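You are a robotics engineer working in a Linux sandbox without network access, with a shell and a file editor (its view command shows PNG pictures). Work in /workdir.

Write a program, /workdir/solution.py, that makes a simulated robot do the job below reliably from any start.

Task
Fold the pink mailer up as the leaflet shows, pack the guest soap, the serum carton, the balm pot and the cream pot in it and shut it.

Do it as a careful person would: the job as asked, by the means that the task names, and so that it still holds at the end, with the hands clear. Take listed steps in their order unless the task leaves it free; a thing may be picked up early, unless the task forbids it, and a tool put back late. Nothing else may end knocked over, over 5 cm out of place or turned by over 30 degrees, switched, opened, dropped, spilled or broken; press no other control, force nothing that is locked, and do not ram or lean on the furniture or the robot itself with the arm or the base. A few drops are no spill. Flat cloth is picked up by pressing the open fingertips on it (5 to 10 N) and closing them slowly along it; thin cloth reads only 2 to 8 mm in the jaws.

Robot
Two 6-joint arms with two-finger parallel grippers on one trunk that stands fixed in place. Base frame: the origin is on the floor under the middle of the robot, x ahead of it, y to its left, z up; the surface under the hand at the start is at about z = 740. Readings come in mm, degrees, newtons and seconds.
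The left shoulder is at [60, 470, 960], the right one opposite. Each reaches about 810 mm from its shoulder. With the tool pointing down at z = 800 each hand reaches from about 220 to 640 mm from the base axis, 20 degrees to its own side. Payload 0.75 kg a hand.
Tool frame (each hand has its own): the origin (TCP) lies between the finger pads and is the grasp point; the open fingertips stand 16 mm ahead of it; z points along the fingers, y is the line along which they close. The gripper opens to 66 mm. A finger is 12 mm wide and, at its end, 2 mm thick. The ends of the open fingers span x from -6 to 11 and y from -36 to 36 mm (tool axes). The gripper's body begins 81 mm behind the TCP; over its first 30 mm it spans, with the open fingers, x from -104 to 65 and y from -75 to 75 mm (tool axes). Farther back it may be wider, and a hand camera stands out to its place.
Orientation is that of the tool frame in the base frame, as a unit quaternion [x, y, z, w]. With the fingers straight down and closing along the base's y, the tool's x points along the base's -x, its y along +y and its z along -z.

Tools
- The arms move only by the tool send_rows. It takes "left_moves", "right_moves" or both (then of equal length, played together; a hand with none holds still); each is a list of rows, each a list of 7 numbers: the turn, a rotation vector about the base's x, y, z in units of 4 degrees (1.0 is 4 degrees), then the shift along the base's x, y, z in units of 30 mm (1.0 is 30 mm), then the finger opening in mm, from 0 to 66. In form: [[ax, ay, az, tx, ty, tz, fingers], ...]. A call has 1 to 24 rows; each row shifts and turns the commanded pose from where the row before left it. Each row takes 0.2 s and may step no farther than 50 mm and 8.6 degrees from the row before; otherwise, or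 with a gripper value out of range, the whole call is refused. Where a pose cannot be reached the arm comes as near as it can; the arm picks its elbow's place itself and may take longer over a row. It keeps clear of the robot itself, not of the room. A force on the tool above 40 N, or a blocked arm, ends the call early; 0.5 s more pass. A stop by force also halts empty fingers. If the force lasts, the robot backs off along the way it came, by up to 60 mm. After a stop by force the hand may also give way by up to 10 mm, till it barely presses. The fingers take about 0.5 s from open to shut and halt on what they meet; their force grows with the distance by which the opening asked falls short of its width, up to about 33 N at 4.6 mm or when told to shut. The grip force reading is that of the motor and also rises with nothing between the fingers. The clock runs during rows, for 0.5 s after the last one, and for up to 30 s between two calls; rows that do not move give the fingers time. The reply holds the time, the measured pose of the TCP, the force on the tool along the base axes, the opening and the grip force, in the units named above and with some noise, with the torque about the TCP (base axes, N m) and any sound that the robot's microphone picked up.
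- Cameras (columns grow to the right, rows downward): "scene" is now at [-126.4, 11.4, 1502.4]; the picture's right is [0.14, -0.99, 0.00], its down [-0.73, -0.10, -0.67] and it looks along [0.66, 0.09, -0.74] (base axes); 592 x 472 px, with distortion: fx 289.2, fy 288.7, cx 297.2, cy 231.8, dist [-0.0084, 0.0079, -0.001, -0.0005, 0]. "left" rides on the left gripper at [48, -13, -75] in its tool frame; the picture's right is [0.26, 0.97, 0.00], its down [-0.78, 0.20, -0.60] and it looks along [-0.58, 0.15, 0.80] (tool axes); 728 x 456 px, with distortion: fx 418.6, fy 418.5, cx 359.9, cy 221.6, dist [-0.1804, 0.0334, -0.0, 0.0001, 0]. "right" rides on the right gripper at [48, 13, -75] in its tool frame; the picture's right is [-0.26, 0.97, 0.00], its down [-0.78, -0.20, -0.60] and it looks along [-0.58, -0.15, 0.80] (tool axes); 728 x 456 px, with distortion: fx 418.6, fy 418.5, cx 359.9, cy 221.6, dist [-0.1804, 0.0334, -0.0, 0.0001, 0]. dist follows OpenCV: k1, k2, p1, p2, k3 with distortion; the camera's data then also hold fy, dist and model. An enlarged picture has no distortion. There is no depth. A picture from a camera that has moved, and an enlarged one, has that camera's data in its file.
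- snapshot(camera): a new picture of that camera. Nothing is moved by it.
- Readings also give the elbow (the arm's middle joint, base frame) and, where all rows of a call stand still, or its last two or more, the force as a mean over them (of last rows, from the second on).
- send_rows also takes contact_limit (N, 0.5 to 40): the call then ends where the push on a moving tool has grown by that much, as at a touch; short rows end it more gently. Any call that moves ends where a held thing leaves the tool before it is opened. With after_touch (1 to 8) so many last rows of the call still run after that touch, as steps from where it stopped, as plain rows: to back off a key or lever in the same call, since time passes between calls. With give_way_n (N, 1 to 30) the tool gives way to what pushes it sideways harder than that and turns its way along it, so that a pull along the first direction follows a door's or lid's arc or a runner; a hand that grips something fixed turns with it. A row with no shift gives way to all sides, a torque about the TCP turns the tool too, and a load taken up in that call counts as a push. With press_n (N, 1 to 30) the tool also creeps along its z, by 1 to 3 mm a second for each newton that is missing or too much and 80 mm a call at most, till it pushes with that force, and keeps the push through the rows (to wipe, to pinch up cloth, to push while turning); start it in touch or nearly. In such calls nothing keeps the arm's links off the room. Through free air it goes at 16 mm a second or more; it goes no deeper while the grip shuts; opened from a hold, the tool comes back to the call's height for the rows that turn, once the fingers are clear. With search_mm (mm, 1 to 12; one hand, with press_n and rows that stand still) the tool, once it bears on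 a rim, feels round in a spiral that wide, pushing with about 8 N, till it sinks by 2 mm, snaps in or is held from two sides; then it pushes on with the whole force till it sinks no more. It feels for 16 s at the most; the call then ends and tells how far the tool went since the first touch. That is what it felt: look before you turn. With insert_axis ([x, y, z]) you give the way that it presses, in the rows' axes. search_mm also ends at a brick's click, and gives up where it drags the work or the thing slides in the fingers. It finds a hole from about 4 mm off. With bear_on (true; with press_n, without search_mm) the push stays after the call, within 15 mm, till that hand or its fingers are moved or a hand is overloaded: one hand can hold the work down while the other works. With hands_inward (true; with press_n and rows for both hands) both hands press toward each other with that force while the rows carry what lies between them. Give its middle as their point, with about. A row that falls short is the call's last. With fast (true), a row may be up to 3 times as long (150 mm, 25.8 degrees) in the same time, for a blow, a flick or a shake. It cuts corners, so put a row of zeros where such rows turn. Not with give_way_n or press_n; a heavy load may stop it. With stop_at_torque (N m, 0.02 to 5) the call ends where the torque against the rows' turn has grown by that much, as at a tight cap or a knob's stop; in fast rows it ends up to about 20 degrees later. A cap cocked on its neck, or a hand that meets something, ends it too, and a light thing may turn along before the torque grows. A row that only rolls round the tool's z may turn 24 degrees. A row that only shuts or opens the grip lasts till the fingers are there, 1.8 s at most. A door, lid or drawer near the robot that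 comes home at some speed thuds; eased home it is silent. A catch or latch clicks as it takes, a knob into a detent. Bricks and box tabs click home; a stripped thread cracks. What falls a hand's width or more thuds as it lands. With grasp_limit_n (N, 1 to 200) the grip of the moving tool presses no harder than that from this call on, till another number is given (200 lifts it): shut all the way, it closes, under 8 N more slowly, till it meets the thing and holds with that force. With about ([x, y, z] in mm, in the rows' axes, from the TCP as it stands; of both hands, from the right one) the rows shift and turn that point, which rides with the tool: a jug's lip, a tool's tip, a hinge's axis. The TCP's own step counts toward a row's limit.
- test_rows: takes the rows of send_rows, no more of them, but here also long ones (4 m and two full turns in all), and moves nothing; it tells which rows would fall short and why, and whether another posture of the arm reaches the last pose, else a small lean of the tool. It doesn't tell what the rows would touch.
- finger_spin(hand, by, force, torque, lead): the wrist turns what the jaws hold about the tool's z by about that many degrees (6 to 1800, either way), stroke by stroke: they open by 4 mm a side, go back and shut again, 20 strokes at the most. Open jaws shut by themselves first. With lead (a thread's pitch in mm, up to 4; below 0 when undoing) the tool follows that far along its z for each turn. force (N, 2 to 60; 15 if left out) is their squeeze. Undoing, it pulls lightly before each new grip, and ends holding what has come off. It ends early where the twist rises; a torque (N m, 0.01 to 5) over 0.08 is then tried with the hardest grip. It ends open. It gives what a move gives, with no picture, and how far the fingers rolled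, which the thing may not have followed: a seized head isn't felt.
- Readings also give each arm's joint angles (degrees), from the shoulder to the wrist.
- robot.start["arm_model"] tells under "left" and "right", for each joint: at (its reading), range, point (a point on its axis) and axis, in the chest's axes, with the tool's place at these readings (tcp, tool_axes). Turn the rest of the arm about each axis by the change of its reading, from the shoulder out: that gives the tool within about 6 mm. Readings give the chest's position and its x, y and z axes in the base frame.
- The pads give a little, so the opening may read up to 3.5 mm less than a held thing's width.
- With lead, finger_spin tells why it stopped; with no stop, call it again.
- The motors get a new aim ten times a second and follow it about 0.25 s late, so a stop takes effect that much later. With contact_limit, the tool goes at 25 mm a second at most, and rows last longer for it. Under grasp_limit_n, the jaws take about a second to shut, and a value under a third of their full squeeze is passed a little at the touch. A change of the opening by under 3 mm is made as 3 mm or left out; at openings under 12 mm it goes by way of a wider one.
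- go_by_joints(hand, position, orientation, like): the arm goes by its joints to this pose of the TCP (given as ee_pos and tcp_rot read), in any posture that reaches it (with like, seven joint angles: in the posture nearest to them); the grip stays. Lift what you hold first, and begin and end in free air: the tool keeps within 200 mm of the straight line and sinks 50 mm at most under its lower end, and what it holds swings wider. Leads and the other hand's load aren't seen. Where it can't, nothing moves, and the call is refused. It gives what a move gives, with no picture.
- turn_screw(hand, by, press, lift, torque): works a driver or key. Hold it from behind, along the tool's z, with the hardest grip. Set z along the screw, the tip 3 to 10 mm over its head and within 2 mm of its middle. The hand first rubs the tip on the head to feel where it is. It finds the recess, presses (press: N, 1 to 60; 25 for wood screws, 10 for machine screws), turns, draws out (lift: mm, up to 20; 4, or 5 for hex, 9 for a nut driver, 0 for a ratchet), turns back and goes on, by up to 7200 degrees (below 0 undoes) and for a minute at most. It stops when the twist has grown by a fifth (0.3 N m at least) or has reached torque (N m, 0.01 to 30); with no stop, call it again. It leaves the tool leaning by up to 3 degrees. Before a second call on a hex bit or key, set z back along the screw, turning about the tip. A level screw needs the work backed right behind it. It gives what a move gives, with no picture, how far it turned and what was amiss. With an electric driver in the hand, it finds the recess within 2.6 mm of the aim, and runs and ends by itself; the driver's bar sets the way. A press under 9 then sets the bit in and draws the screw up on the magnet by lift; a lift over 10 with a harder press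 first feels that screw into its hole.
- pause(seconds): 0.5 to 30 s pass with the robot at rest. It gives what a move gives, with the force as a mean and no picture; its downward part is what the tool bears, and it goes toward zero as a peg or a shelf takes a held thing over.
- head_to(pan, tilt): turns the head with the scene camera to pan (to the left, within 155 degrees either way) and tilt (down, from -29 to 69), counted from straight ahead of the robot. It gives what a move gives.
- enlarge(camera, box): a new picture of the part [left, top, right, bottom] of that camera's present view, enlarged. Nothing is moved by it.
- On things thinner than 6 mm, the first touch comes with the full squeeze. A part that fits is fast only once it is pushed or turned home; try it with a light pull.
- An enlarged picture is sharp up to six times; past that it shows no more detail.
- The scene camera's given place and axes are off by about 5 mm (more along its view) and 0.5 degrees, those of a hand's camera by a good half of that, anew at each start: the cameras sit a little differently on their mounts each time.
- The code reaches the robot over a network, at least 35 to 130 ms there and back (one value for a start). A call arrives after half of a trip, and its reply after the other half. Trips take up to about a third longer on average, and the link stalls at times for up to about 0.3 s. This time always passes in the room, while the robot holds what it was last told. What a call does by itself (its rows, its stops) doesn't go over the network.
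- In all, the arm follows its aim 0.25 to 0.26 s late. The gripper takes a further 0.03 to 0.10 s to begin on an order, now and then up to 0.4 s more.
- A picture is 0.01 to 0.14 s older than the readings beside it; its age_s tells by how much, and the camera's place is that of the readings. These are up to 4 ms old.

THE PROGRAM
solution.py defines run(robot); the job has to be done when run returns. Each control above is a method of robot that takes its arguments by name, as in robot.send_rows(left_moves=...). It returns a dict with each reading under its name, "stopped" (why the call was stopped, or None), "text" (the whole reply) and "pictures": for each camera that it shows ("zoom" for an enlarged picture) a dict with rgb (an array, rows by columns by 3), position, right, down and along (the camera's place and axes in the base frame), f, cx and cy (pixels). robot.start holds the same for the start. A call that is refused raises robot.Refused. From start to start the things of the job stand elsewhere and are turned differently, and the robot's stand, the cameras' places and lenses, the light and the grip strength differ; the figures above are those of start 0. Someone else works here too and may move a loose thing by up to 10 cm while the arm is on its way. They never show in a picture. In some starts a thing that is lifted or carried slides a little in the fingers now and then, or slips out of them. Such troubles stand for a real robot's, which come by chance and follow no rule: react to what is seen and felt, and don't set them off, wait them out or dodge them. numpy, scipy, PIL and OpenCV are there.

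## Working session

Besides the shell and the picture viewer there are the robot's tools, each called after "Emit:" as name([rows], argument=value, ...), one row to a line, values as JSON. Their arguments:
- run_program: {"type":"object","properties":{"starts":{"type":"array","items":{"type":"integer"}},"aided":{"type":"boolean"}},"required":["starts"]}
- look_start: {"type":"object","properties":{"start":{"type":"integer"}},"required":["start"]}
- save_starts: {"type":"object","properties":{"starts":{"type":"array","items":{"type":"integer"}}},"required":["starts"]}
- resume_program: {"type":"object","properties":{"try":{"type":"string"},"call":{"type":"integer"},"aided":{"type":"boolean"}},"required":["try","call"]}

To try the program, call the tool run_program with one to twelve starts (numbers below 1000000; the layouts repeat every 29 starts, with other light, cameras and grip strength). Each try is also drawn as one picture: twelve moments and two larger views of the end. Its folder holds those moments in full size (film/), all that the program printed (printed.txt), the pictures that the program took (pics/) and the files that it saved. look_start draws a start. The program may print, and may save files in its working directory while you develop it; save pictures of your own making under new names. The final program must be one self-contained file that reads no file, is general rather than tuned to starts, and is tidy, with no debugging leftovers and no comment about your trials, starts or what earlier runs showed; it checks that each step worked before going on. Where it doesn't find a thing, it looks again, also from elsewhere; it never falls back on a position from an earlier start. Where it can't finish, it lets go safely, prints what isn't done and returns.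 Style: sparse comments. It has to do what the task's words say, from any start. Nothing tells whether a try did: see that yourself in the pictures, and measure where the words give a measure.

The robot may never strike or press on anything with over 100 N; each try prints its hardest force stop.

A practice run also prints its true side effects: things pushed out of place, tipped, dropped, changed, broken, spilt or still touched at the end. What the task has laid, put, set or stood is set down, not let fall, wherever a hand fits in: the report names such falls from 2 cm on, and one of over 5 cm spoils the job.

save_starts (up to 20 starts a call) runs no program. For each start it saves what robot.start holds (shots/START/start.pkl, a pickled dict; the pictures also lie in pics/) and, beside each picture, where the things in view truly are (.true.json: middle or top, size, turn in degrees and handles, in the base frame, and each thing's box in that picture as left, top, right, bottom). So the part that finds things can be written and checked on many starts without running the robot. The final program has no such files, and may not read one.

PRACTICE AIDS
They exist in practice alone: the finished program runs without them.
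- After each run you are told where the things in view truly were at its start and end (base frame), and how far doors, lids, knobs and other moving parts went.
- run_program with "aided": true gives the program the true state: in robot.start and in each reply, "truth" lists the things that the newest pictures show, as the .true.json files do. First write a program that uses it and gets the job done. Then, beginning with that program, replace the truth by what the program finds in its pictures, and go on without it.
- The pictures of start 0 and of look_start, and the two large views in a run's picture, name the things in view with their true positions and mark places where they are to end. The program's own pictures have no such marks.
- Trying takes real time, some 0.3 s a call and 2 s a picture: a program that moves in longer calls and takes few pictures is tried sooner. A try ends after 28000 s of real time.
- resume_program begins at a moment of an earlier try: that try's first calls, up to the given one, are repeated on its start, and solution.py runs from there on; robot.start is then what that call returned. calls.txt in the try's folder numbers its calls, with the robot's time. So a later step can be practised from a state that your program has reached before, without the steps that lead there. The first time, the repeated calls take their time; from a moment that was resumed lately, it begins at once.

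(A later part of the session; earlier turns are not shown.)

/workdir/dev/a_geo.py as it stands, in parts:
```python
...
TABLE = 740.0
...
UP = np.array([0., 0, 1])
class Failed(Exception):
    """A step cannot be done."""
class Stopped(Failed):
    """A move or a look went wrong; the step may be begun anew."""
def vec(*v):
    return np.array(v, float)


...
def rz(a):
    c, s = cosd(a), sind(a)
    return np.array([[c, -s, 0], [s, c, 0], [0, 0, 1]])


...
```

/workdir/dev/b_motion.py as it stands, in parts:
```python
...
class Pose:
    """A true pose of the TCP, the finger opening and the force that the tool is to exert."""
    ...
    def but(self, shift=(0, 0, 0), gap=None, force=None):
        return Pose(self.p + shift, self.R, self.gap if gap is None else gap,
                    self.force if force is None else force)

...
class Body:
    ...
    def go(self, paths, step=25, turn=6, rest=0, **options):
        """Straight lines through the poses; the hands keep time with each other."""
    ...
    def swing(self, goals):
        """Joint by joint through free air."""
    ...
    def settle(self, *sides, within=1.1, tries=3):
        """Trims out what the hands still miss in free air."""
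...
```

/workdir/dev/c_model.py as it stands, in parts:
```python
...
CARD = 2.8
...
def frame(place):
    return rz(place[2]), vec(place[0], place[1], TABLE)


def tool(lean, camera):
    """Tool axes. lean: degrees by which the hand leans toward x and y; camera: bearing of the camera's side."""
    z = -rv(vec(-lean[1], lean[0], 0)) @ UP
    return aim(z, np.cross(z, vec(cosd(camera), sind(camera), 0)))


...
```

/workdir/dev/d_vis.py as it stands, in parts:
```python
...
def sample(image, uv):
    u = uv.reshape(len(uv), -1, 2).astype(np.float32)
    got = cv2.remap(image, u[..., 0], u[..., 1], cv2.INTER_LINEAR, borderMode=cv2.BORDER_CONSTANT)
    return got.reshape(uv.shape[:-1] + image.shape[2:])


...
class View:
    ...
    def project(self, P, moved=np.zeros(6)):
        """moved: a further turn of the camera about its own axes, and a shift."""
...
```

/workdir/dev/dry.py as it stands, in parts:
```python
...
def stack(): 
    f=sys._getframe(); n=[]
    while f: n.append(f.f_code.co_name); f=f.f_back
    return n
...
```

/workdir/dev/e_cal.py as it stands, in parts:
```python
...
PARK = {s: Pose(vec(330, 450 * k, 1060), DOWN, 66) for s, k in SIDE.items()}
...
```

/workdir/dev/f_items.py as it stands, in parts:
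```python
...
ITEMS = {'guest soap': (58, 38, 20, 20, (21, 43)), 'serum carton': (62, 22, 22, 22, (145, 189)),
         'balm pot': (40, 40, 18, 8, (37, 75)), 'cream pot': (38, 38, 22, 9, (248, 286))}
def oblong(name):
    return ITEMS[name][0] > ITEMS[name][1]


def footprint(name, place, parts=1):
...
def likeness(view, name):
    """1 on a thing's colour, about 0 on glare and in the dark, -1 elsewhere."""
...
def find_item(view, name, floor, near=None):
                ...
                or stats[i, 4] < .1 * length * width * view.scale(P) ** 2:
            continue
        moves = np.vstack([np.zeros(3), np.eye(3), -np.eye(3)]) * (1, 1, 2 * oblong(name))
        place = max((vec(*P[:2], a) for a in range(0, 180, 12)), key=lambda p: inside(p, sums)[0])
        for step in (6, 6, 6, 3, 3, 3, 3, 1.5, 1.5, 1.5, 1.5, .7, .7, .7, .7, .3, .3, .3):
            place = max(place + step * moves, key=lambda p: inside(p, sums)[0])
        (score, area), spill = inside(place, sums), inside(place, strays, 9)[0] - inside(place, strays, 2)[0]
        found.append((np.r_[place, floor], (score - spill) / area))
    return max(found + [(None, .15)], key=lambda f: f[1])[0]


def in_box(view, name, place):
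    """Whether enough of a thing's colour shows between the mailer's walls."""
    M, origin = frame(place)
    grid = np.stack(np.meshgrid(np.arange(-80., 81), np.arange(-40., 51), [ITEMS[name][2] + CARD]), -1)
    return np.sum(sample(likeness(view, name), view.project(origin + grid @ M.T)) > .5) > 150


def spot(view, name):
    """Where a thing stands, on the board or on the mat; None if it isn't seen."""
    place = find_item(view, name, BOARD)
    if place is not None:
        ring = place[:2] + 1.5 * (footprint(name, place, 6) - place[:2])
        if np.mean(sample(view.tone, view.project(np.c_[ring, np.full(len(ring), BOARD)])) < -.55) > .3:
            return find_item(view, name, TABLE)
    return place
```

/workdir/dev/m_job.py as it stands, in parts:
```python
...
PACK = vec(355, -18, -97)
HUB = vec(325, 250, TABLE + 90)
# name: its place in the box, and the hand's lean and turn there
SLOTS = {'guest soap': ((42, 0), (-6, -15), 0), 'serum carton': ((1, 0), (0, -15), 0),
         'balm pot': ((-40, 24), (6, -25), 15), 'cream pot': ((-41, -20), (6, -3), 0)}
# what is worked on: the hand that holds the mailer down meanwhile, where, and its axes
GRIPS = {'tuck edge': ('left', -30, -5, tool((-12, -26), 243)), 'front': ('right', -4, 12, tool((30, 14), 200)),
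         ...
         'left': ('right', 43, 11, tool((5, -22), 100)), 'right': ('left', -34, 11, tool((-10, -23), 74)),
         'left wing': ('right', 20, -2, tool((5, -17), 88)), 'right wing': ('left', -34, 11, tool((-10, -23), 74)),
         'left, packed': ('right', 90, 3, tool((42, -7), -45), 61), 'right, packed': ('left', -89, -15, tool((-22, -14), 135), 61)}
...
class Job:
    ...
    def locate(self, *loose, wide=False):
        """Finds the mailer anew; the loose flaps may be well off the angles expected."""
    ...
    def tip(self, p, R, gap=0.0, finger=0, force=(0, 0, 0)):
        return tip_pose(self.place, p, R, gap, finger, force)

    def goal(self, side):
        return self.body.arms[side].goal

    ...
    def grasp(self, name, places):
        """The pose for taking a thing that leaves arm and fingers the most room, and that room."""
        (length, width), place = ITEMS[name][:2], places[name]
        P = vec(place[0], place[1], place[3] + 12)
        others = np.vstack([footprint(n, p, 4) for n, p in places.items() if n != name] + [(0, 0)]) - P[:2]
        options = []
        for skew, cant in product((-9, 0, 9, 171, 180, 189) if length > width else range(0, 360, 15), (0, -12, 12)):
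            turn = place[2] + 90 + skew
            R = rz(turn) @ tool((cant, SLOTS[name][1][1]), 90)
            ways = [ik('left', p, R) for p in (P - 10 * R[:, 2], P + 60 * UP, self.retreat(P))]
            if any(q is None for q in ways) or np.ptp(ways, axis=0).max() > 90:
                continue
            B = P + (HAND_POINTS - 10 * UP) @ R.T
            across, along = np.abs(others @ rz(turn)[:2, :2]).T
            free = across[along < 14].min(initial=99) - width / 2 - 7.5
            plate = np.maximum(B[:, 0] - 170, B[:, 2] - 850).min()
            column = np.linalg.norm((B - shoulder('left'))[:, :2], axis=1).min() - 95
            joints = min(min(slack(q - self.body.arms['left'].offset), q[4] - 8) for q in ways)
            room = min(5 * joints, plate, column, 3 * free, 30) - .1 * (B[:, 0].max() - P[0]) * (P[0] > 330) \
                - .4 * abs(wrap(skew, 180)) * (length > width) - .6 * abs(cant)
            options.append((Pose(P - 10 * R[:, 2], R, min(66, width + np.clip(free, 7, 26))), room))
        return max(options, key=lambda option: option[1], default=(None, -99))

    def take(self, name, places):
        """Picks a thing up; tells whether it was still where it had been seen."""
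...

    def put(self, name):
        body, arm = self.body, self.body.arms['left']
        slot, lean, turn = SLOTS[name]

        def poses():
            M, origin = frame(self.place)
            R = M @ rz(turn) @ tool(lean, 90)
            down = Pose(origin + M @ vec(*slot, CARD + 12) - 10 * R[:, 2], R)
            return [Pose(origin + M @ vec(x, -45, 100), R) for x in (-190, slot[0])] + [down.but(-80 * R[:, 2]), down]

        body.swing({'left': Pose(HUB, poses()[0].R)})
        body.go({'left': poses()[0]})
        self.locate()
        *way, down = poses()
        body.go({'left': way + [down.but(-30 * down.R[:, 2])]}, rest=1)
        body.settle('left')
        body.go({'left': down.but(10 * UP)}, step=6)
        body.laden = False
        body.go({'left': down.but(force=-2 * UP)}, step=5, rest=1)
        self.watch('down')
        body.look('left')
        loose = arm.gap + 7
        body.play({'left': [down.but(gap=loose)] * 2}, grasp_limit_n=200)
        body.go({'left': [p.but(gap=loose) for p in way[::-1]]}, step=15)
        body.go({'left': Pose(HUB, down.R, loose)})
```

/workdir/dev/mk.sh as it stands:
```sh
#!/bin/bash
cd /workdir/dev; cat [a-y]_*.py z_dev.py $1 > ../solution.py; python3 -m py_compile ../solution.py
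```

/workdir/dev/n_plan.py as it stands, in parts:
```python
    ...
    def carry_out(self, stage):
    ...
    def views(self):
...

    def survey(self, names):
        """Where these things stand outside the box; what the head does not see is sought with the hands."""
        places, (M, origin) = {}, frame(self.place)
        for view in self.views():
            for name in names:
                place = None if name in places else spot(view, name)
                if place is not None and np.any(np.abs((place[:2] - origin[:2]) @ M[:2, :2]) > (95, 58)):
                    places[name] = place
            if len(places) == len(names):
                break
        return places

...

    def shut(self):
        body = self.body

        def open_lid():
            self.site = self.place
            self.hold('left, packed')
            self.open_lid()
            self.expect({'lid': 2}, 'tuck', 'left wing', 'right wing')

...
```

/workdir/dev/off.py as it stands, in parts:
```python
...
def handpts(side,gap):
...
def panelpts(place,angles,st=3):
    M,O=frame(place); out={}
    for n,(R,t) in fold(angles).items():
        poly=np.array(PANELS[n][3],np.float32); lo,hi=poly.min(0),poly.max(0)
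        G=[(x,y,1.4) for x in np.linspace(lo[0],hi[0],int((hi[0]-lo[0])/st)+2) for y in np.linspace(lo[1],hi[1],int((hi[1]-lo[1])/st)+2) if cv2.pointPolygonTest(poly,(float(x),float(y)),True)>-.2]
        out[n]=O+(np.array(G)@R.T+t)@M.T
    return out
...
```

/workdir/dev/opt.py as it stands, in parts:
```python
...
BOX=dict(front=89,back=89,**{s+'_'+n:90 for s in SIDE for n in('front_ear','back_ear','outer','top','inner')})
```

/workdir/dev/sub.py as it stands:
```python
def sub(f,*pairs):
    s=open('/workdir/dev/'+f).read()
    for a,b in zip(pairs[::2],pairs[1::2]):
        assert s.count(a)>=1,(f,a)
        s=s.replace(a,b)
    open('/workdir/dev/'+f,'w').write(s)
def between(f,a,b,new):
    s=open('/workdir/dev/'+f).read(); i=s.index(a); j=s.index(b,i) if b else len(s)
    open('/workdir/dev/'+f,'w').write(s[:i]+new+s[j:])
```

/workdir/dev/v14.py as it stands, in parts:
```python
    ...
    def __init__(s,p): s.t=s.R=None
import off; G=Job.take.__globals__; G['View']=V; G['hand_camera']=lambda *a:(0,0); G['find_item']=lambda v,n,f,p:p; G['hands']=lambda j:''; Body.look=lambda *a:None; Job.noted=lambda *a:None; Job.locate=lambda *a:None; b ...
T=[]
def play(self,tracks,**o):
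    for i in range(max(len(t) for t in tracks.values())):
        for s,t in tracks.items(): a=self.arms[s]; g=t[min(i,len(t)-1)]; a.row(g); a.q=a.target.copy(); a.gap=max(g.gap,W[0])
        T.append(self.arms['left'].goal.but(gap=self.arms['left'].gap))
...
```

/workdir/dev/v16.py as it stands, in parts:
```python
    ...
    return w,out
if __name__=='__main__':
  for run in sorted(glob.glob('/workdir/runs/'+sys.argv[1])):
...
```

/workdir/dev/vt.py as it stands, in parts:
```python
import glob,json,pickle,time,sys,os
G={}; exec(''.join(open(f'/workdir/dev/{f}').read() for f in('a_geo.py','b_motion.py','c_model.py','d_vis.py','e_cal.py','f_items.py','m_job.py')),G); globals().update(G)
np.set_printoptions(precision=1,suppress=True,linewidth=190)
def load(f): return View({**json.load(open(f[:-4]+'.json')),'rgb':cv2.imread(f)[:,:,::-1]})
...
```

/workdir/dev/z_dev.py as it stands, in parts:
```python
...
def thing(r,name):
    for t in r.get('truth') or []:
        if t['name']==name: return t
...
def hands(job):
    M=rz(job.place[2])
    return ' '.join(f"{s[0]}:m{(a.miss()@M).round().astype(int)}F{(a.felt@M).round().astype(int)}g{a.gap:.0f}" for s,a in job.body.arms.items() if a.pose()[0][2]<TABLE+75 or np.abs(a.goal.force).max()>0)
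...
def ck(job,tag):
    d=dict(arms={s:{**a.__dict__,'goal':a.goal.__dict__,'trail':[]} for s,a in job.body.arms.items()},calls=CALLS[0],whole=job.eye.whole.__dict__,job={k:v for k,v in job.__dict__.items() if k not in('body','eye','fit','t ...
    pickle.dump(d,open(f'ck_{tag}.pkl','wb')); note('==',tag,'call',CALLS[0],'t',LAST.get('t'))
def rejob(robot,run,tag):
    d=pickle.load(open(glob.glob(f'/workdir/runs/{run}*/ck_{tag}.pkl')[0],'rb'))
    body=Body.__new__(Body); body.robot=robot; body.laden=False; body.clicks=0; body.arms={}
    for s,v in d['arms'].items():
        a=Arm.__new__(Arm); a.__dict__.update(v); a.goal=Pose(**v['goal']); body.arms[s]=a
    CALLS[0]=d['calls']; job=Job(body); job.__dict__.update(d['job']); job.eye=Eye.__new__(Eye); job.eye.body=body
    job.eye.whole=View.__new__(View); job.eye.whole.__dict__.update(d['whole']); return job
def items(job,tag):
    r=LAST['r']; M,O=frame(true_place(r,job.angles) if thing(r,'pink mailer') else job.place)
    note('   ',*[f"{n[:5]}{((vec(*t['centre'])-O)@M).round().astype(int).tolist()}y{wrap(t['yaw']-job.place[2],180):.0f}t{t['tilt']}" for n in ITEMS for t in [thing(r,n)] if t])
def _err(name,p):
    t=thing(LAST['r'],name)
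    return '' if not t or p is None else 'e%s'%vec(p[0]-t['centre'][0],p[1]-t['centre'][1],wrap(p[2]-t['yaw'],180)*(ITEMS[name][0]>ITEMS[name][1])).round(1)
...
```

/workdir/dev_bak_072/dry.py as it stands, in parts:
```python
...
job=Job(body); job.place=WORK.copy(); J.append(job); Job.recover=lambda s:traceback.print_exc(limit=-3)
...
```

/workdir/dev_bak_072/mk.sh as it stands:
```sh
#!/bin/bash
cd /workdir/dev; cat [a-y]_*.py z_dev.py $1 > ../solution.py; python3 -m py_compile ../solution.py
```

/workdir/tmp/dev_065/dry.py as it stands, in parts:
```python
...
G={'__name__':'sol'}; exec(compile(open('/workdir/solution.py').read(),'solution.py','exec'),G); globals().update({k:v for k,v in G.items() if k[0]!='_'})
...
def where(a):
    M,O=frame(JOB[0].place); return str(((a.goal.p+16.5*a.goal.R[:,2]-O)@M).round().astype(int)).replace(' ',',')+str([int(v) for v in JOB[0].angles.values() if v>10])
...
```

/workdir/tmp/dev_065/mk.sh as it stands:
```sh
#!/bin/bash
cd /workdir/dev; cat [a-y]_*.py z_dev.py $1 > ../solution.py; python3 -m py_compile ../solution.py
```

View /workdir/tmp/m.png

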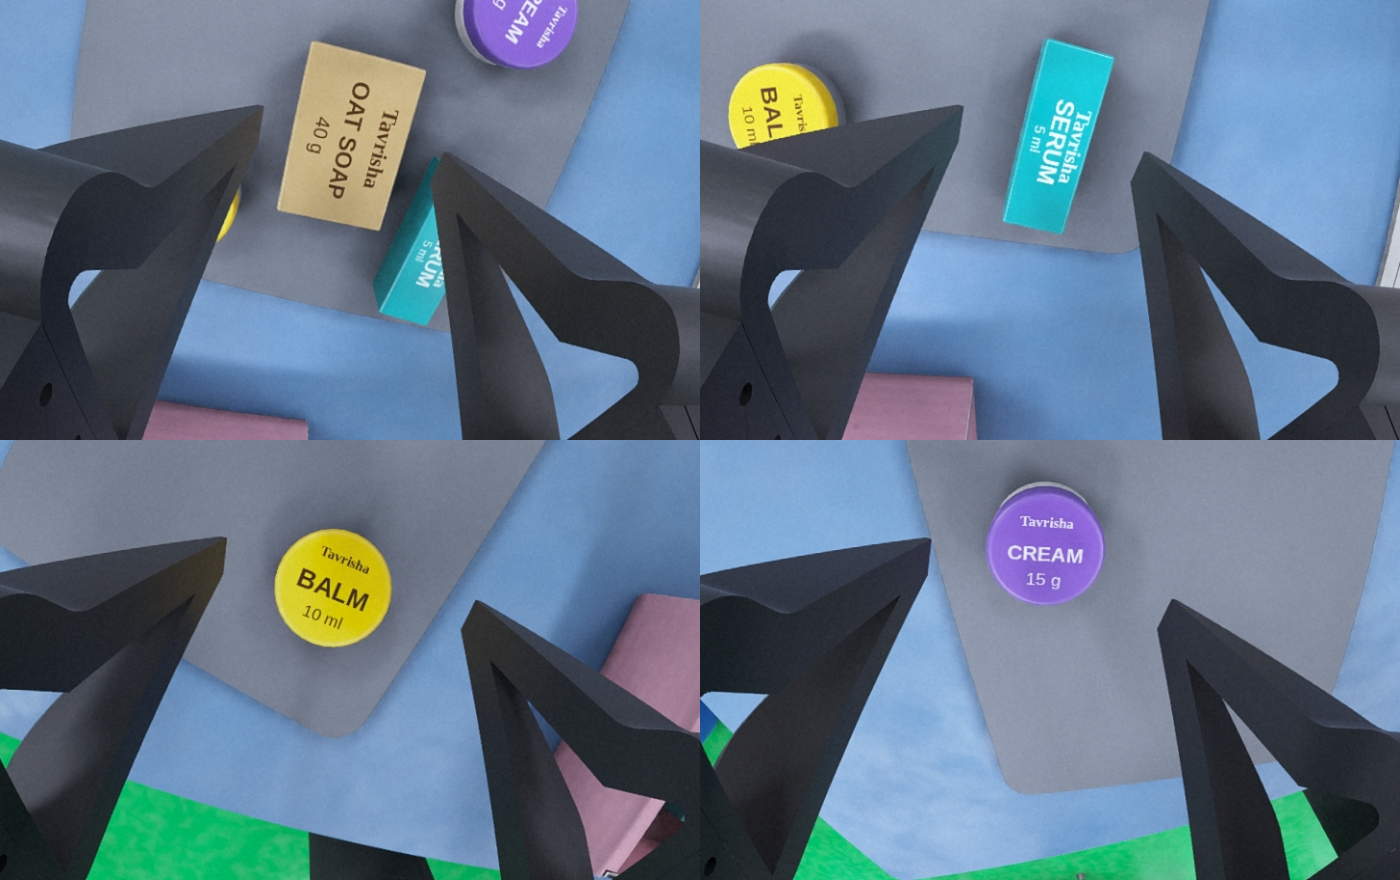

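View /workdir/runs/075_start20/pics/491_left.png

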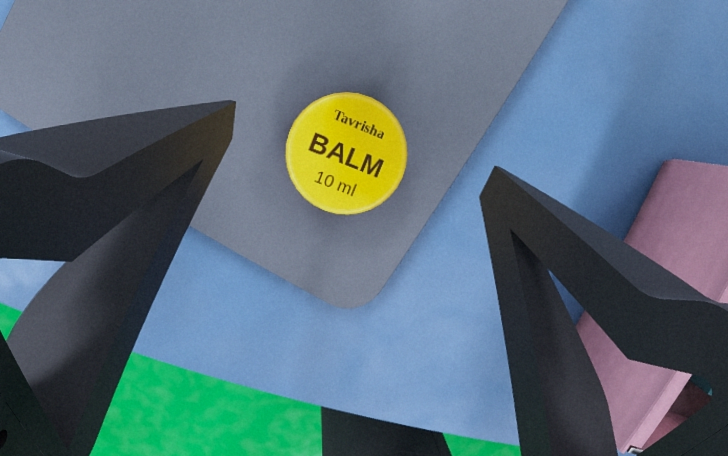

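```bash
cd /workdir/dev; cat off.py dry.py; grep -h "inside" -A12 /workdir/shots/0/pics/000_scene.true.json | head -30 | cut -c1-600 | head -3; python3 - <<'E'
import json
d=json.load(open('/workdir/shots/0/pics/000_scene.true.json'))
for t in (d if isinstance(d,list) else d['things']):
    if 'inside' in t['name'] or 'soap' in t['name']: print(t)
E
```

```text
# offline design checks
import glob
exec(''.join(open(f).read() for f in sorted(glob.glob('/workdir/dev/[a-y]_*.py')))); note=ck=lambda *a,**k:None
from scipy.spatial import cKDTree
np.set_printoptions(precision=1,suppress=True,linewidth=170)
def boxpts(x,y,z,st=7):
    g=[np.linspace(a,b,max(2,int(abs(b-a)/st)+1)) for a,b in (x,y,z)]
    P=np.stack(np.meshgrid(*g,indexing='ij'),-1); m=np.ones(P.shape[:3],bool); m[1:-1,1:-1,1:-1]=False
    return P[m]
def handpts(side,gap):
    parts={}
    F=[]
    for z in np.arange(16,-73,-4.):
        o=np.interp(-z,[-16,0,20,35,50,73],[2,7.5,17,23,26,26]); i=np.interp(-z,[-16,0,20,72],[0,.5,3,7]); w=np.interp(-z,[-16,50,73],[5.5,27,20])
        for s in(1,-1): F+=[[x,s*(gap/2+y),z] for x in np.linspace(-w,w,5) for y in (i,o)]
    parts['finger']=np.array(F)
    parts['rail']=boxpts((-20,20),(-75,75),(-73,-97)); parts['motor']=boxpts((-32,32),(-35,35),(-97,-215))
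    parts['d405']=np.vstack([boxpts((-110,-62),(-22,22),(-87,-133)),boxpts((-62,-20),(-15,15),(-100,-125))])
    c=-13*SIDE[side]; parts['cube']=boxpts((25,66),(c-12,c+12),(-76,-98))
    return parts
def cloud(side,pose):
    parts={k:pose.p+v@pose.R.T for k,v in handpts(side,pose.gap).items()}
    q=ik(side,pose.p,pose.R)
    if q is not None:
        _,_,P,A=chain(side,q); E,W=P[2],P[3]; a=unit(np.cross(A[3],UP)); b=np.cross(A[3],a)
        parts['fore']=np.array([W+(E-W)*t+28*(cosd(u)*a+sind(u)*b) for t in np.linspace(0,1,30) for u in range(0,360,45)])
    return q,parts
def panelpts(place,angles,st=3):
    M,O=frame(place); out={}
    for n,(R,t) in fold(angles).items():
        poly=np.array(PANELS[n][3],np.float32); lo,hi=poly.min(0),poly.max(0)
        G=[(x,y,1.4) for x in np.linspace(lo[0],hi[0],int((hi[0]-lo[0])/st)+2) for y in np.linspace(lo[1],hi[1],int((hi[1]-lo[1])/st)+2) if cv2.pointPolygonTest(poly,(float(x),float(y)),True)>-.2]
        out[n]=O+(np.array(G)@R.T+t)@M.T
    return out
def check(tag,poses,place=None,angles=None,near=8):
    msg=[];C={}
    for s,p in poses.items():
        q,parts=cloud(s,p); C[s]=parts; allp=np.vstack(list(parts.values()))
        W=np.linalg.norm(p.p-HAND*p.R[:,2]-shoulder(s))
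        plate=np.hypot(np.maximum(allp[:,0]-170,0),np.maximum(allp[:,2]-850,0)).min()
        low=min(v[:,2].min() for k,v in parts.items() if k!='finger')-TABLE
        msg.append(f"{s[0]}: W{W:.0f} q{None if q is None else q[3:].round(0)} plate{plate:.0f}"+(f" low{low:.0f}" if low<40 else ''))
        if angles is not None:
            for n,P in panelpts(place,angles).items():
                T=cKDTree(P)
                for k,v in parts.items():
                    d=T.query(v)[0].min()-1.4
                    if d<near: msg.append(f"{k}/{n}:{d:.0f}")
    if len(C)==2:
        best=min((cKDTree(a).query(b)[0].min(),k,l) for k,a in C['left'].items() for l,b in C['right'].items())
        msg.append(f"hands {best[0]:.0f} {best[1]}/{best[2]}")
    print(tag,'|',' '.join(msg))
# offline: plays the plan with an ideal robot; reports low margins by step.  python3 dry.py 'job.raise_walls();...' [limit]
from opt import *
import sys, traceback
S={}; J=[]; FR=[]; LIM=float(sys.argv[2]) if len(sys.argv)>2 else 8
def stack(): 
    f=sys._getframe(); n=[]
    while f: n.append(f.f_code.co_name); f=f.f_back
    return n
CONTACT={'flick','sweep','scoop','bear','slide','drag','roll_side','lock_side','fold_wing','crease_tuck','close_lid','back_up','fold_ear','stand','put','take'}
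def play(self,tracks,**o):
    st=stack(); job=J[0]; who=[n for n in st if n in Job.__dict__ and n not in('sweep','insist','expect')]+['top']
    free=bool({'swing','enter','travel'}&set(st)) and 'slide' not in st or who[0] in('turn_ears_in','build_sides')
    for i in range(max(len(t) for t in tracks.values())):
        for s,t in tracks.items(): a=self.arms[s]; g=t[min(i,len(t)-1)]; a.row(g); a.q=a.target.copy(); a.gap=max(g.gap,2); job.angles.update(getattr(g,'fold',{}))
        holder=job.grip[0] if job.grip else None; FR.append((job.grip,who[0],{s:a.goal for s,a in self.arms.items()},job.place.copy(),dict(job.angles)))
        for k,v in clear({s:a.goal for s,a in self.arms.items()},job.place,job.angles,[h+':'+n for n in PANELS for h in 'lr' if not free or holder and h==holder[0]],0).items():
            if (who[0] in('slide','shift')) and '/' in k: continue
            if (k=='hands' or k[0] in [s[0] for s in tracks]) and (k not in S or v<S[k][0]): S[k]=(v,who[0])
def report(self,*a,**k):
    who=[n for n in stack() if n in Job.__dict__ or n[:4] in('flic','fold','atte','rais')]
    low=sorted((v,k,w) for k,(v,w) in S.items() if v<LIM)[:6]
    if low: print('/'.join(w for w in who[:3] if w not in('expect','insist')),self.grip,'|',*[f'{k}={v:.0f}@{w}' for v,k,w in low])
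    S.clear()
Body.play=play; Arm.learn=Body.settle=lambda *a,**k:None; Job.locate=report; Job.watch=lambda *a:None; Body.call=lambda *a,**k:{}; Arm.miss=lambda s:np.zeros(3)
_lf,_ag=Job.lifter,Job.against
def lf(self,panel,*a,**k):
    at=_lf(self,panel,*a,**k)
    def f(angle,*a,**k):
        p=at(angle,*a,**k)
        if 'lift' in k: p.fold={panel:angle}
        return p
    return f
def ag(self,panel,x,y,R,force,*a,**k):
    p=_ag(self,panel,x,y,R,force,*a,**k)
    if force>0: p.fold={n:v for n,v in k.items() if n in PANELS}
    return p
Job.lifter,Job.against=lf,ag
body=Body.__new__(Body); body.arms={}; body.reply={'text':''}; body.clicks=0; body.laden=False
for s in SIDE:
    a=Arm.__new__(Arm); a.side=s; a.offset,a.base,a.mount=np.zeros(6),np.zeros(3),np.zeros(6); a.q=ik(s,PARK[s].p,PARK[s].R); a.gap=66; a.read_pose=(PARK[s].p,PARK[s].R); a.resync(); body.arms[s]=a
Job.confirm=lambda s:s.locate(); _ls=Job.lock_side
def ls(s,side): _ls(s,side); s.body.clicks+=2
Job.lock_side=ls; job=Job(body); job.place=WORK.copy(); J.append(job); Job.recover=lambda s:traceback.print_exc(limit=-3)
try: exec(sys.argv[1])
except Failed as e: print('FAILED',e,[f'{f.name}:{f.lineno}' for f in traceback.extract_tb(e.__traceback__)][1:])
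report(job)
import pickle; pickle.dump([(g,w,{s:p.__dict__ for s,p in P.items()},pl,A) for g,w,P,pl,A in FR],open('/workdir/tmp/frames.pkl','wb'))
{"time_s": 0.0, "things": [{"name": "pink mailer", "centre": [331.0, -65.0, 741.0], "size": [186.0, 113.0, 3.0], "yaw": -112.0, "tilt": 0, "foot_top_z": [740.0, 743.0], "box": [305, 265, 378, 322]}, {"name": "guest soap", "centre": [237.0, 336.0, 758.0], "size": [58.0, 38.0, 20.0], "yaw": -89.0, "tilt": 0, "foot_top_z": [748.0, 768.0], "box": [186, 292, 212, 309]}, {"name": "pink mailer inside", "top": [334.0, -66.0, 743.0], "size": [142.0, 86.0], "yaw": -112.0}, {"name": "serum carton", "centre": [330.0, 244.0, 759.0], "size": [62.0, 22.0, 22.0], "yaw": -98.0, "tilt": 0, "foot_top_z": [748.0,
{'name': 'guest soap', 'centre': [237.0, 336.0, 758.0], 'size': [58.0, 38.0, 20.0], 'yaw': -89.0, 'tilt': 0, 'foot_top_z': [748.0, 768.0], 'box': [186, 292, 212, 309]}
{'name': 'pink mailer inside', 'top': [334.0, -66.0, 743.0], 'size': [142.0, 86.0], 'yaw': -112.0}
```

View /workdir/runs/075_start20/pics/505_left.png

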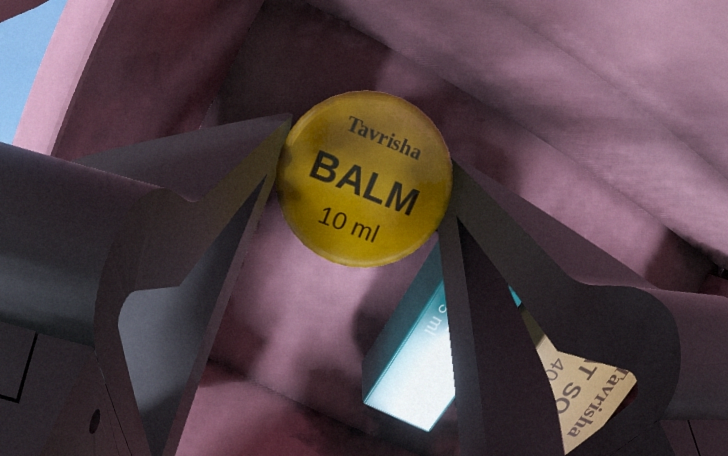

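```bash
cd /workdir/dev; cat opt.py | head -60; cat > v18.py <<'E'
from opt import *
import sys
A={k.replace('_',' '):v for k,v in BOX.items()}; A.update({'left wing':95,'right wing':95,'back':89,'lid':1,'front':90})
M,O=frame(PACK); PP=panelpts(vec(0,0,0),A,2); PP.pop('base'); WALL=cKDTree(np.vstack(list(PP.values()))-(0,0,TABLE))
N=list(ITEMS); HP={n:np.vstack([v for k,v in handpts('left',ITEMS[n][1]+4).items() if k!='motor']) for n in N}; FP={n:HP[n][HP[n][:,2]>-45] for n in N}
def dist(P,n,s):
    L,W,H=ITEMS[n][:3]; Q=(P-(s[0],s[1],CARD))@rz(s[4])
    d=np.c_[np.abs(Q[:,0])-W/2,np.abs(Q[:,1])-L/2,Q[:,2]-H] if L>W else np.c_[np.hypot(Q[:,0],Q[:,1])-W/2,Q[:,2]-H]
    return (np.linalg.norm(np.maximum(d,0),axis=1)+np.minimum(d.max(1),0)).min()
def ev(x):
    S=dict(zip(N,x.reshape(4,5))); c={}
    for i,n in enumerate(N):
        s=S[n]; R=rz(s[4])@tool(s[2:4],90); p=vec(s[0],s[1],CARD+12)-10*R[:,2]
        c[n[:2]+':wall']=min(WALL.query(p+HP[n]@R.T,distance_upper_bound=12)[0].min(),12)-1.4
        rim=footprint(n,vec(s[0],s[1],s[4]+90),5); c[n[:2]+':area']=min(71-np.abs(rim[:,0]).max(),43-np.abs(rim[:,1]-3.9).max())+4
        for j,m in enumerate(N):
            if m!=n: c[n[:2]+':'+m[:2]]=dist(p+FP[n]@R.T,m,S[m])+(3 if j>i else 0)
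            if j<i: c[n[:2]+'|'+m[:2]]=dist(np.c_[rim,np.full(len(rim),10)],m,S[m])
    return c
def cost(x):
    v=np.array(list(ev(x).values())); s=x.reshape(4,5)
    return np.log(np.exp(-v/.7).sum())*.7+.3*np.maximum(np.abs(s[:,2])-9,0).sum()+.004*np.abs(s[:,2:]).sum()
if __name__=='__main__':
  X={'a':[42,0,-6,-15,0,1,0,0,-15,0,-40,24,6,-25,15,-41,-20,6,-3,0],'b':[43,0,-6,-15,0,-52,0,6,-15,0,-9,24,0,-22,0,-9,-20,0,-3,0],'c':[44,-4,-6,-10,0,3,-8,0,-8,0,-40,24,6,-22,0,-41,-20,6,-3,0],
   'd':[12,-5,0,-8,0,54,-5,-6,-12,0,-40,24,6,-22,0,-41,-20,6,-3,0]}
  for k in sys.argv[1]:
    x=np.array(X[k],float); f=cost(x); rng=np.random.default_rng(0)
    if k=='a': print({a:round(b,1) for a,b in ev(x).items() if b<4})
    for it in range(5000):
        y=x+rng.normal(size=20)*(rng.random(20)<.2)*np.tile((1.5,2,1.5,2,4),4)*(1 if it<3000 else .4); g=cost(y)
        if g<f: x,f=y,g
    print(k,x.reshape(4,5).round().astype(int).tolist(),{a:round(float(b),1) for a,b in ev(x).items() if b<6.5})
E
export OMP_NUM_THREADS=1; (timeout 550 python3 v18.py ab & timeout 550 python3 v18.py cd; wait)
```

```text
# offline: fast clearance of hands against panels, each other, plate, table, reach
from off import *
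from scipy.optimize import differential_evolution
def _edges(o):
    h=cv2.convexHull(np.array(o,np.float32))[:,0].astype(float); d=np.roll(h,-1,0)-h; n=np.c_[d[:,1],-d[:,0]]; n/=np.linalg.norm(n,axis=1)[:,None]
    if ((h.mean(0)-h[0])@n[0])>0: n=-n
    return n,(n*h).sum(1)
EDG={n:_edges(p[3]) for n,p in PANELS.items()}
_HP={}
def hp(side,gap):
    k=(side,round(gap/2)*2)
    if k not in _HP:
        d=handpts(side,k[1]); F=d.pop('finger'); d={n:(v if n!='motor' else v[::3]) for n,v in d.items()}
        d['f+']=F[F[:,1]>=0]; d['f-']=F[F[:,1]<=0]
        _HP[k]=(np.vstack(list(d.values())),np.concatenate([[n]*len(v) for n,v in d.items()]))
    return _HP[k]
def boxes(side,gap):
    c=-13*SIDE[side]; g=gap/2
    return np.array([[-20,20,-75,75,-97,-73],[-32,32,-35,35,-215,-97],[-110,-62,-22,22,-133,-87],[-62,-20,-15,15,-125,-100],[25,66,c-12,c+12,-98,-76],
      [-27,27,-g-26,g+26,-73,-35],[-19,19,-g-20,g+20,-35,-10],[-11,11,-g-11,g+11,-10,16]],float)
def clear(poses,place,angles,skip=(),fm=6):
    """dict of margins (mm); skip: panels that fingers may touch"""
    M,O=frame(place); F=fold(angles); out={}; W={}
    for s,p in poses.items():
        P,L=hp(s,p.gap); P=p.p+P@p.R.T; q=ik(s,p.p,p.R); w=np.linalg.norm(p.p-HAND*p.R[:,2]-shoulder(s))
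        out[s[0]+'W']=(604-w)*.7
        if q is not None:
            out[s[0]+'slack']=slack(q); out[s[0]+'q5']=abs(q[4])*1.2
            _,_,J,A=chain(s,q); E,Wr=J[2],J[3]; a=unit(np.cross(A[3],UP)); b=np.cross(A[3],a)
            u=np.arange(0,360,60.)[:,None]; fo=(Wr+(E-Wr)*np.linspace(0,1,16)[:,None,None]+28*(cosd(u)*a+sind(u)*b)).reshape(-1,3)
            P=np.vstack([P,fo]); L=np.r_[L,['fore']*len(fo)]
        W[s]=P; fin=(L=='f+')|(L=='f-')
        out[s[0]+'plate']=np.maximum(P[:,0]-170,P[:,2]-850).min()*.8; out[s[0]+'table']=P[~fin,2].min()-TABLE
        Q=(P-O)@M
        for n,(R,t) in F.items():
            V=(Q-t)@R; d=np.maximum(np.abs(V[:,2]-1.4)-1.4,(V[:,:2]@EDG[n][0].T-EDG[n][1]).max(1))
            flat=np.abs(R[2,2])>.995 and (R@vec(*PANELS[n][3][0],0)+t)[2]<8
            if n in skip or s[0]+':'+n in skip or flat: d=np.where(fin,99,d)
            else: d=d+fm*fin
            i=d.argmin(); out[f'{s[0]}.{L[i]}/{n}']=d[i]
    if len(W)==2:
        d=[]
        for s in W:
            o=poses[OTHER[s]]; V=(W[s]-o.p)@o.R; B=boxes(OTHER[s],o.gap)
            d.append(np.maximum(B[:,None,0::2]-V,V-B[:,None,1::2]).max(2).min())
        out['hands']=min(d)
    return out
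def worst(seq,place,n=6):
    S={}
    for i,(poses,angles,skip) in enumerate(seq):
        for k,v in clear(poses,place,angles,skip).items():
            if k not in S or v<S[k][0]: S[k]=(v,i)
    return sorted((v,k,i) for k,(v,i) in S.items())[:n]
def show(seq,place,n=7): return ' '.join(f'{k}={v:.0f}@{i}' for v,k,i in worst(seq,place,n))
_F=[None]
def _cost(x):
    f,place,pen=_F[0]
    try: w=worst(f(x),place,3)
    except Exception: return 99
    return -min(w[0][0],25)-.1*min(w[2][0],30)+(pen(x) if pen else 0)
{'gu:wall': np.float64(3.3), 'gu:se': np.float64(1.7), 'se:gu': np.float64(1.5), 'ba:se': np.float64(-5.3), 'cr:se': np.float64(0.4)}
a [[45, -10, -6, -2, 0], [3, -8, 0, -5, -3], [-42, 28, 2, -16, 4], [-41, -17, 2, 0, 0]] {'gu:wall': 2.8, 'gu:area': 3.5, 'gu:se': 3.1, 'se:wall': 4.1, 'se:area': 4.0, 'se:gu': 3.0, 'se:cr': 6.4, 'ba:wall': -0.0, 'ba:area': 3.4, 'ba:se': 2.5, 'cr:wall': 3.2, 'cr:se': 2.8, 'cr|ba': 5.6}
b [[46, -7, -9, -7, -3], [-54, -6, 9, -13, 5], [-10, 25, -5, -22, 17], [-7, -19, -1, 0, 1]] {'gu:wall': 4.3, 'gu:area': 6.4, 'gu:cr': 4.1, 'se:wall': 4.0, 'se:area': 5.7, 'se:cr': 4.3, 'ba:wall': 6.5, 'ba:area': 5.5, 'ba:gu': 4.8, 'ba:se': 4.8, 'cr:area': 5.3, 'cr:gu': 4.9, 'cr:se': 5.4, 'cr|ba': 5.4}
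c [[48, -10, -9, -3, -1], [6, -7, -2, -8, -9], [-42, 26, 2, -23, 9], [-42, -18, 3, 2, 0]] {'gu:wall': 2.2, 'gu:area': 3.4, 'gu:se': 2.4, 'se:wall': 4.9, 'se:area': 4.0, 'se:gu': 3.3, 'ba:wall': 2.9, 'ba:area': 5.0, 'ba:se': 3.1, 'cr:wall': 3.3, 'cr:area': 6.3, 'cr:se': 3.1, 'cr|ba': 4.8}
d [[12, -2, 1, -10, -7], [55, -8, -9, -4, -2], [-41, 26, 2, -23, 8], [-46, -18, 9, 0, -1]] {'gu:wall': 5.3, 'se:wall': 2.5, 'se:area': 4.1, 'se:gu': 2.6, 'ba:wall': 2.8, 'ba:area': 4.7, 'ba:gu': 2.2, 'cr:wall': 3.9, 'cr:area': 6.0, 'cr:gu': 3.8, 'cr|ba': 5.8}
```

```bash
cd /workdir/dev; python3 - <<'E'
from sub import *
between('m_job.py',"SLOTS = {","# what is worked on","""SLOTS = {'guest soap': ((46, -6), (-9, -8), -3), 'serum carton': ((-54, -4), (9, -13), 5),
         'balm pot': ((-10, 26), (-5, -22), 17), 'cream pot': ((-7, -17), (-1, 0), 0)}
""")
between('m_job.py',"    def put(self",None,'''    def way_in(self, pose):
        """From beside the box, over its left end and before the wing, to above the pose."""
        M, origin = frame(self.place)
        above = pose.but(-70 * pose.R[:, 2])
        return [Pose(origin + M @ vec(x, -32, 97), pose.R) for x in (-190, (above.p - origin) @ M[:, 0])] + [above]

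    def put(self, name):
        body, arm = self.body, self.body.arms['left']
        slot, lean, turn = SLOTS[name]
        R = rz(turn) @ tool(lean, 90)
        P = vec(*slot, CARD + 12) + 6.5 * R[:, 2]
        beside = self.way_in(self.tip(P, R))[0]
        body.swing({'left': Pose(HUB, beside.R)})
        body.go({'left': beside})
        self.locate()
        down = self.tip(P, R)
        way = self.way_in(down)
        slip(self, name)
        body.go({'left': way + [down.but(-30 * down.R[:, 2])]}, rest=1)
        body.settle('left')
        body.go({'left': down.but(10 * UP)}, step=6)
        body.laden = False
        body.go({'left': down.but(force=-2 * UP)}, step=5, rest=1)
        self.watch('down')
        loose = arm.gap + 6
        body.play({'left': [down.but(gap=loose)] * 2}, grasp_limit_n=200)
        body.go({'left': [p.but(gap=loose) for p in way[::-1]]}, step=15)
        body.go({'left': Pose(HUB, down.R, loose)})

    def nudge(self, top, target):
        """Slides a thing under a fingertip; the middle of its top and the target are in the mailer's frame."""
        def pose(x, y, force=0):
            inside = abs(top[0]) < 90 and abs(top[1]) < 56
            R = tool((-x / 7, np.clip(-.4 * (y + 28), -22, 0)), 90) if inside else tool((-24, -10), 125)
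            return self.tip((x, y, top[2]), R, force=-force * UP)

        body, start, end = self.body, pose(*top[:2]), pose(*target)
        body.swing({'left': Pose(HUB, start.R)})
        body.go({'left': self.way_in(start) + [start.but(10 * UP)]}, rest=1)
        body.settle('left')
        body.go({'left': [start, pose(*top[:2], 6), pose(*target, 6), pose(*target, 6), end]}, step=6)
        self.watch('slid')
        body.go({'left': self.way_in(end)[::-1] + [Pose(HUB, end.R)]})
''')
sub('m_job.py',"""            column = np.linalg""","""            x, y, z = ((B - origin) @ M).T
            box = np.max([np.abs(x) - 96, np.abs(y) - 58, z - np.where(y < 0, 62, 220)], 0).min()
            column = np.linalg""","plate, column, 3 * free","plate, box, column, 3 * free",
"""        P = vec(place[0], place[1], place[3] + 12)
""","""        P, (M, origin) = vec(place[0], place[1], place[3] + 12), frame(self.place)
""","if length > width else range","if oblong(name) else range","(length > width) - .6","oblong(name) - .6","(length, width), place = ITEMS[name][:2], places[name]","width, place = ITEMS[name][1], places[name]")
between('f_items.py',"def in_box","def spot",'''def in_box(view, name, place):
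    """Where in the mailer's frame a thing's top shows between the walls; None if it doesn't."""
    M, origin = frame(place)
    grid = np.stack(np.meshgrid(np.arange(-84., 85), np.arange(-40., 54), ITEMS[name][2] + CARD), -1)
    shown = grid[sample(likeness(view, name), view.project(origin + grid @ M.T)) > .5]
    return shown.mean(0) + (0, ITEMS[name][3] / 4, 0) if len(shown) > 150 else None


''')
sub('f_items.py',"[(None, .15)]","[(None, .3 if near is None else .15)]")
between('n_plan.py',"    def survey(self","    def shut",'''    def local(self, name, place):
        """The middle of a thing's top in the mailer's frame."""
        M, origin = frame(self.place)
        return (vec(place[0], place[1], place[3] + ITEMS[name][2]) - origin) @ M

    def survey(self, names):
        """Where these things stand outside the box; what the head does not see is sought with the hands."""
        places = {}
        for view in self.views():
            for name in names:
                place = None if name in places else spot(view, name)
                if place is not None and np.any(np.abs(self.local(name, place)[:2]) > (95, 58)):
                    places[name] = place
            if len(places) == len(names):
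                return {name: places[name] for name in names}
        raise Stopped('the %s is not to be seen' % next(name for name in names if name not in places))

    def unpacked(self):
        """The things that are not in the box; one that lies in it away from its place is slid there."""
        for last in (False, True):
            self.body.swing(PARK)
            self.locate('lid', 'left wing', 'right wing')
            tops = {name: in_box(self.fit.view, name, self.place) for name in ITEMS}
            items(self, tops)
            astray = [n for n, top in tops.items() if top is not None and np.linalg.norm(top[:2] - SLOTS[n][0]) > 15]
            if last or not astray:
                return [name for name in ITEMS if tops[name] is None]
            self.nudge(tops[astray[0]], SLOTS[astray[0]][0])

    def pack(self):
        places = {}
        for _ in range(14):
            if not places:
                todo = self.unpacked()
                if not todo:
                    return ck(self, 'packed')
                places = self.survey(todo)
                self.surveyed(places)
            name = max(places, key=lambda n: min(self.grasp(n, places)[1], 5))
            top = self.local(name, places[name])
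            if -145 < top[0] < 100 and -110 < top[1] < 56:
                self.nudge(top, (-170, min(top[1], -25)))
            elif self.take(name, places):
                self.put(name)
                del places[name]
                continue
            places = {}
        raise Failed('the %s is not in the box' % todo[0])

''')
sub('z_dev.py',"for n in ITEMS for t in [thing(r,n)] if t])","for n in ITEMS for t in [thing(r,n)] if t],'|',*[t[:2].round() for t in (tag or {}).values() if t is not None])",
"def _err(","""SLIP={}
def slip(job,name):
    if name in SLIP:
        g=job.goal('left'); M,O=frame(job.place); p=Pose(O+M@vec(*SLIP.pop(name),97),g.R)
        job.body.go({'left':p}); job.body.laden=False; job.body.play({'left':[p.but(gap=job.body.arms['left'].gap+5)]*3}); job.body.play({'left':[p]*4}); raise Stopped('test slip')
def _err(""")
sub('v14.py',"G['hands']=","G['slip']=lambda *a:0; G['hands']=")
E
export OMP_NUM_THREADS=1; timeout 560 python3 v14.py | cut -c1-260
```

```text
0 se30 | ba30 | cr24 | gu4
1 gu30 | se23 | ba30 | cr24
2 gu22 | se23 | ba27 | cr30
3 gu30 | se23 | ba30 | cr24
4 gu25 | se30 | ba30 | cr24
5 gu25 | se26 | ba27 | cr24
6 gu30 | se25 | ba27 | cr24
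7 gu23 | se30 | ba27 | cr17
8 gu21 | se23 | ba30 | cr30
9 gu22 | se23 | ba27 | cr24
10 gu22 | se23 | ba27 | cr23
11 gu25 | se22 | ba27 | cr24
12 gu30 | se25 | ba27 | cr30
13 gu25 | se30 | ba30 | cr24
14 gu24 | se26 | ba27 | cr24
15 gu30 | se23 | ba30 | cr24
16 gu25 | se26 | ba27 | cr30
17 gu24 | se24 | ba27 | cr24
18 gu24 | se24 | ba27 | cr24
19 gu25 | se26 | ba27 | cr24
20 gu22 | se22 | ba27 | cr24
21 gu18 | se22 | ba27 | cr24
22 gu22 | se23 | ba30 | cr24
23 gu30 | se26 | ba27 | cr30
24 gu25 | se22 | ba27 | cr24
25 gu25 | se26 | ba27 | cr24
26 gu25 | se26 | ba27 | cr24
27 gu22 | se23 | ba27 | cr24
28 gu25 | se13 | ba27 | cr23 lslack=6
```

```bash
cd /workdir/dev; sed -i 's/min(self.grasp(n, places)\[1\], 5)/min(self.grasp(n, places)[1], 3)/' n_plan.py; cat > e3.py <<'E'
def run(robot):
    job=rejob(robot,'073_start20','wings'); WATCH.extend(['nudge']); job.fit=1
    SLIP.update({'guest soap':(-118,-32),'serum carton':(-68,-20),'balm pot':(-16,-32)})
    job.carry_out(job.pack)
E
./mk.sh e3.py
```

```text
(no output)
```

Emit:
resume_program(try="073_start20", call=375, aided=true)

```text
start 20: the program crashed; ended at 1025 s after 164 calls; force stops 2, the hardest at 44 N; side effects: gift cream is still touched; gift soap was dropped, not set down; gift serum was dropped, not set down; guest soap was let fall 8 cm into its place; serum carton was let fall 8 cm into its place; picture: runs/076_start20/film.png
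truly, at the start (base frame, mm): pink mailer middle [411.0, -124.0, 741.0], turned -116.0 degrees; guest soap middle [392.0, 300.0, 758.0], turned -98.0 degrees; pink mailer inside top [414.0, -126.0, 743.0], turned -116.0 degrees; serum carton middle [469.0, 194.0, 759.0], turned -107.0 degrees; balm pot middle [374.0, 209.0, 757.0], turned -92.0 degrees; cream pot middle [486.0, 283.0, 759.0], turned -114.0 degrees; pink mailer front wall middle [334.0, -88.0, 741.0], turned to 0.0 degrees (shut 90.0, open 0.0); pink mailer left front ear middle [384.0, 15.0, 741.0], turned to -0.0 degrees (shut 90.0, open 0.0); sample board middle [429.0, 246.0, 744.0], turned -102.0 degrees; pink mailer left outer wall middle [464.0, -14.0, 741.0], turned to -0.0 degrees (shut 90.0, open 0.0); pink mailer left wall top middle [478.0, 15.0, 741.0], turned to 0.0 degrees (shut 90.0, open 0.0); pink mailer right front ear middle [285.0, -192.0, 741.0], turned to -0.0 degrees (shut 90.0, open 0.0); pink mailer left inner wall middle [491.0, 44.0, 741.0], turned to 0.0 degrees (shut 90.0, open 0.0); pink mailer back wall middle [488.0, -161.0, 741.0], turned to -0.0 degrees (shut 90.0, open 0.0); pink mailer right outer wall middle [358.0, -235.0, 741.0], turned to -0.0 degrees (shut 90.0, open 0.0); pink mailer left back ear middle [536.0, -57.0, 741.0], turned to 0.0 degrees (shut 90.0, open 0.0)
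truly, at the end (base frame, mm): pink mailer middle [391.0, -27.0, 741.0], turned -98.0 degrees; guest soap middle [345.0, 99.0, 750.0], turned 174.0 degrees; pink mailer inside top [395.0, -28.0, 743.0], turned -98.0 degrees; serum carton middle [384.0, 41.0, 754.0], turned -14.0 degrees; balm pot middle [373.0, -17.0, 752.0], turned -91.0 degrees; cream pot middle [389.0, -27.0, 772.0], turned -88.0 degrees; pink mailer front wall middle [335.0, -20.0, 770.0], turned to 90.0 degrees (shut 90.0, open 0.0); pink mailer back wall middle [448.0, -35.0, 771.0], turned to 89.4 degrees (shut 90.0, open 0.0); pink mailer right wall top middle [379.0, -117.0, 800.0], turned to 88.3 degrees (shut 90.0, open 0.0); pink mailer right inner wall middle [380.0, -113.0, 771.0], turned to 91.0 degrees (shut 90.0, open 0.0); pink mailer left wall top middle [403.0, 62.0, 800.0], turned to 87.5 degrees (shut 90.0, open 0.0); pink mailer left inner wall middle [403.0, 58.0, 771.0], turned to 91.8 degrees (shut 90.0, open 0.0); pink mailer right front ear middle [348.0, -112.0, 769.0], turned to 89.5 degrees (shut 90.0, open 0.0); pink mailer lid middle [449.0, -35.0, 854.0], turned to -0.8 degrees (shut 90.0, open 0.0); pink mailer right outer wall middle [379.0, -120.0, 771.0], turned to 89.5 degrees (shut 90.0, open 0.0); pink mailer left outer wall middle [404.0, 65.0, 771.0], turned to 89.5 degrees (shut 90.0, open 0.0)
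truly, parts that move: pink mailer front wall turns from 90 (shut) to 0 (open) degrees: 0 at the start, 0 to 90 on the way, 90 at the end; pink mailer left front ear turns from 90 (shut) to 0 (open) degrees: -0 at the start, -0 to 89.5 on the way, 89.5 at the end; pink mailer left outer wall turns from 90 (shut) to 0 (open) degrees: -0 at the start, -0 to 89.5 on the way, 89.5 at the end; pink mailer left wall top turns from 90 (shut) to 0 (open) degrees: 0 at the start, 0 to 87.5 on the way, 87.5 at the end; pink mailer right front ear turns from 90 (shut) to 0 (open) degrees: -0 at the start, -0 to 89.5 on the way, 89.5 at the end; pink mailer left inner wall turns from 90 (shut) to 0 (open) degrees: 0 at the start, 0 to 91.8 on the way, 91.8 at the end; pink mailer back wall turns from 90 (shut) to 0 (open) degrees: -0 at the start, -0 to 89.4 on the way, 89.4 at the end; pink mailer right outer wall turns from 90 (shut) to 0 (open) degrees: -0 at the start, -0 to 89.5 on the way, 89.5 at the end
Traceback (most recent call last):
  File "solution.py", line 1911, in run
    job.carry_out(job.pack)
    ~~~~~~~~~~~~~^^^^^^^^^^
  File "solution.py", line 1584, in carry_out
    return stage()
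  File "solution.py", line 1766, in pack
    todo = self.unpacked()
  File "solution.py", line 1760, in unpacked
    self.nudge(tops[astray[0]], SLOTS[astray[0]][0])
    ~~~~~~~~~~^^^^^^^^^^^^^^^^^^^^^^^^^^^^^^^^^^^^^^
  File "solution.py", line 1545, in nudge
    body.go({'left': [start, pose(*top[:2], 6), pose(*target, 6), pose(*target, 6), end]}, step=6)
    ~~~~~~~^^^^^^^^^^^^^^^^^^^^^^^^^^^^^^^^^^^^^^^^^^^^^^^^^^^^^^^^^^^^^^^^^^^^^^^^^^^^^^^^^^^^^^^
  File "solution.py", line 299, in go
    self.play({s: t + t[-1:] * rest for s, t in tracks.items()}, **options)
    ~~~~~~~~~^^^^^^^^^^^^^^^^^^^^^^^^^^^^^^^^^^^^^^^^^^^^^^^^^^^^^^^^^^^^^^
  File "solution.py", line 278, in play
    raise Stopped(trouble)
<run_path>.Stopped: stopped in row 6 (left hand): the force on the tool passed its limit at 41 N (the readings are from after the stop); the commanded pose is now the measured one
```

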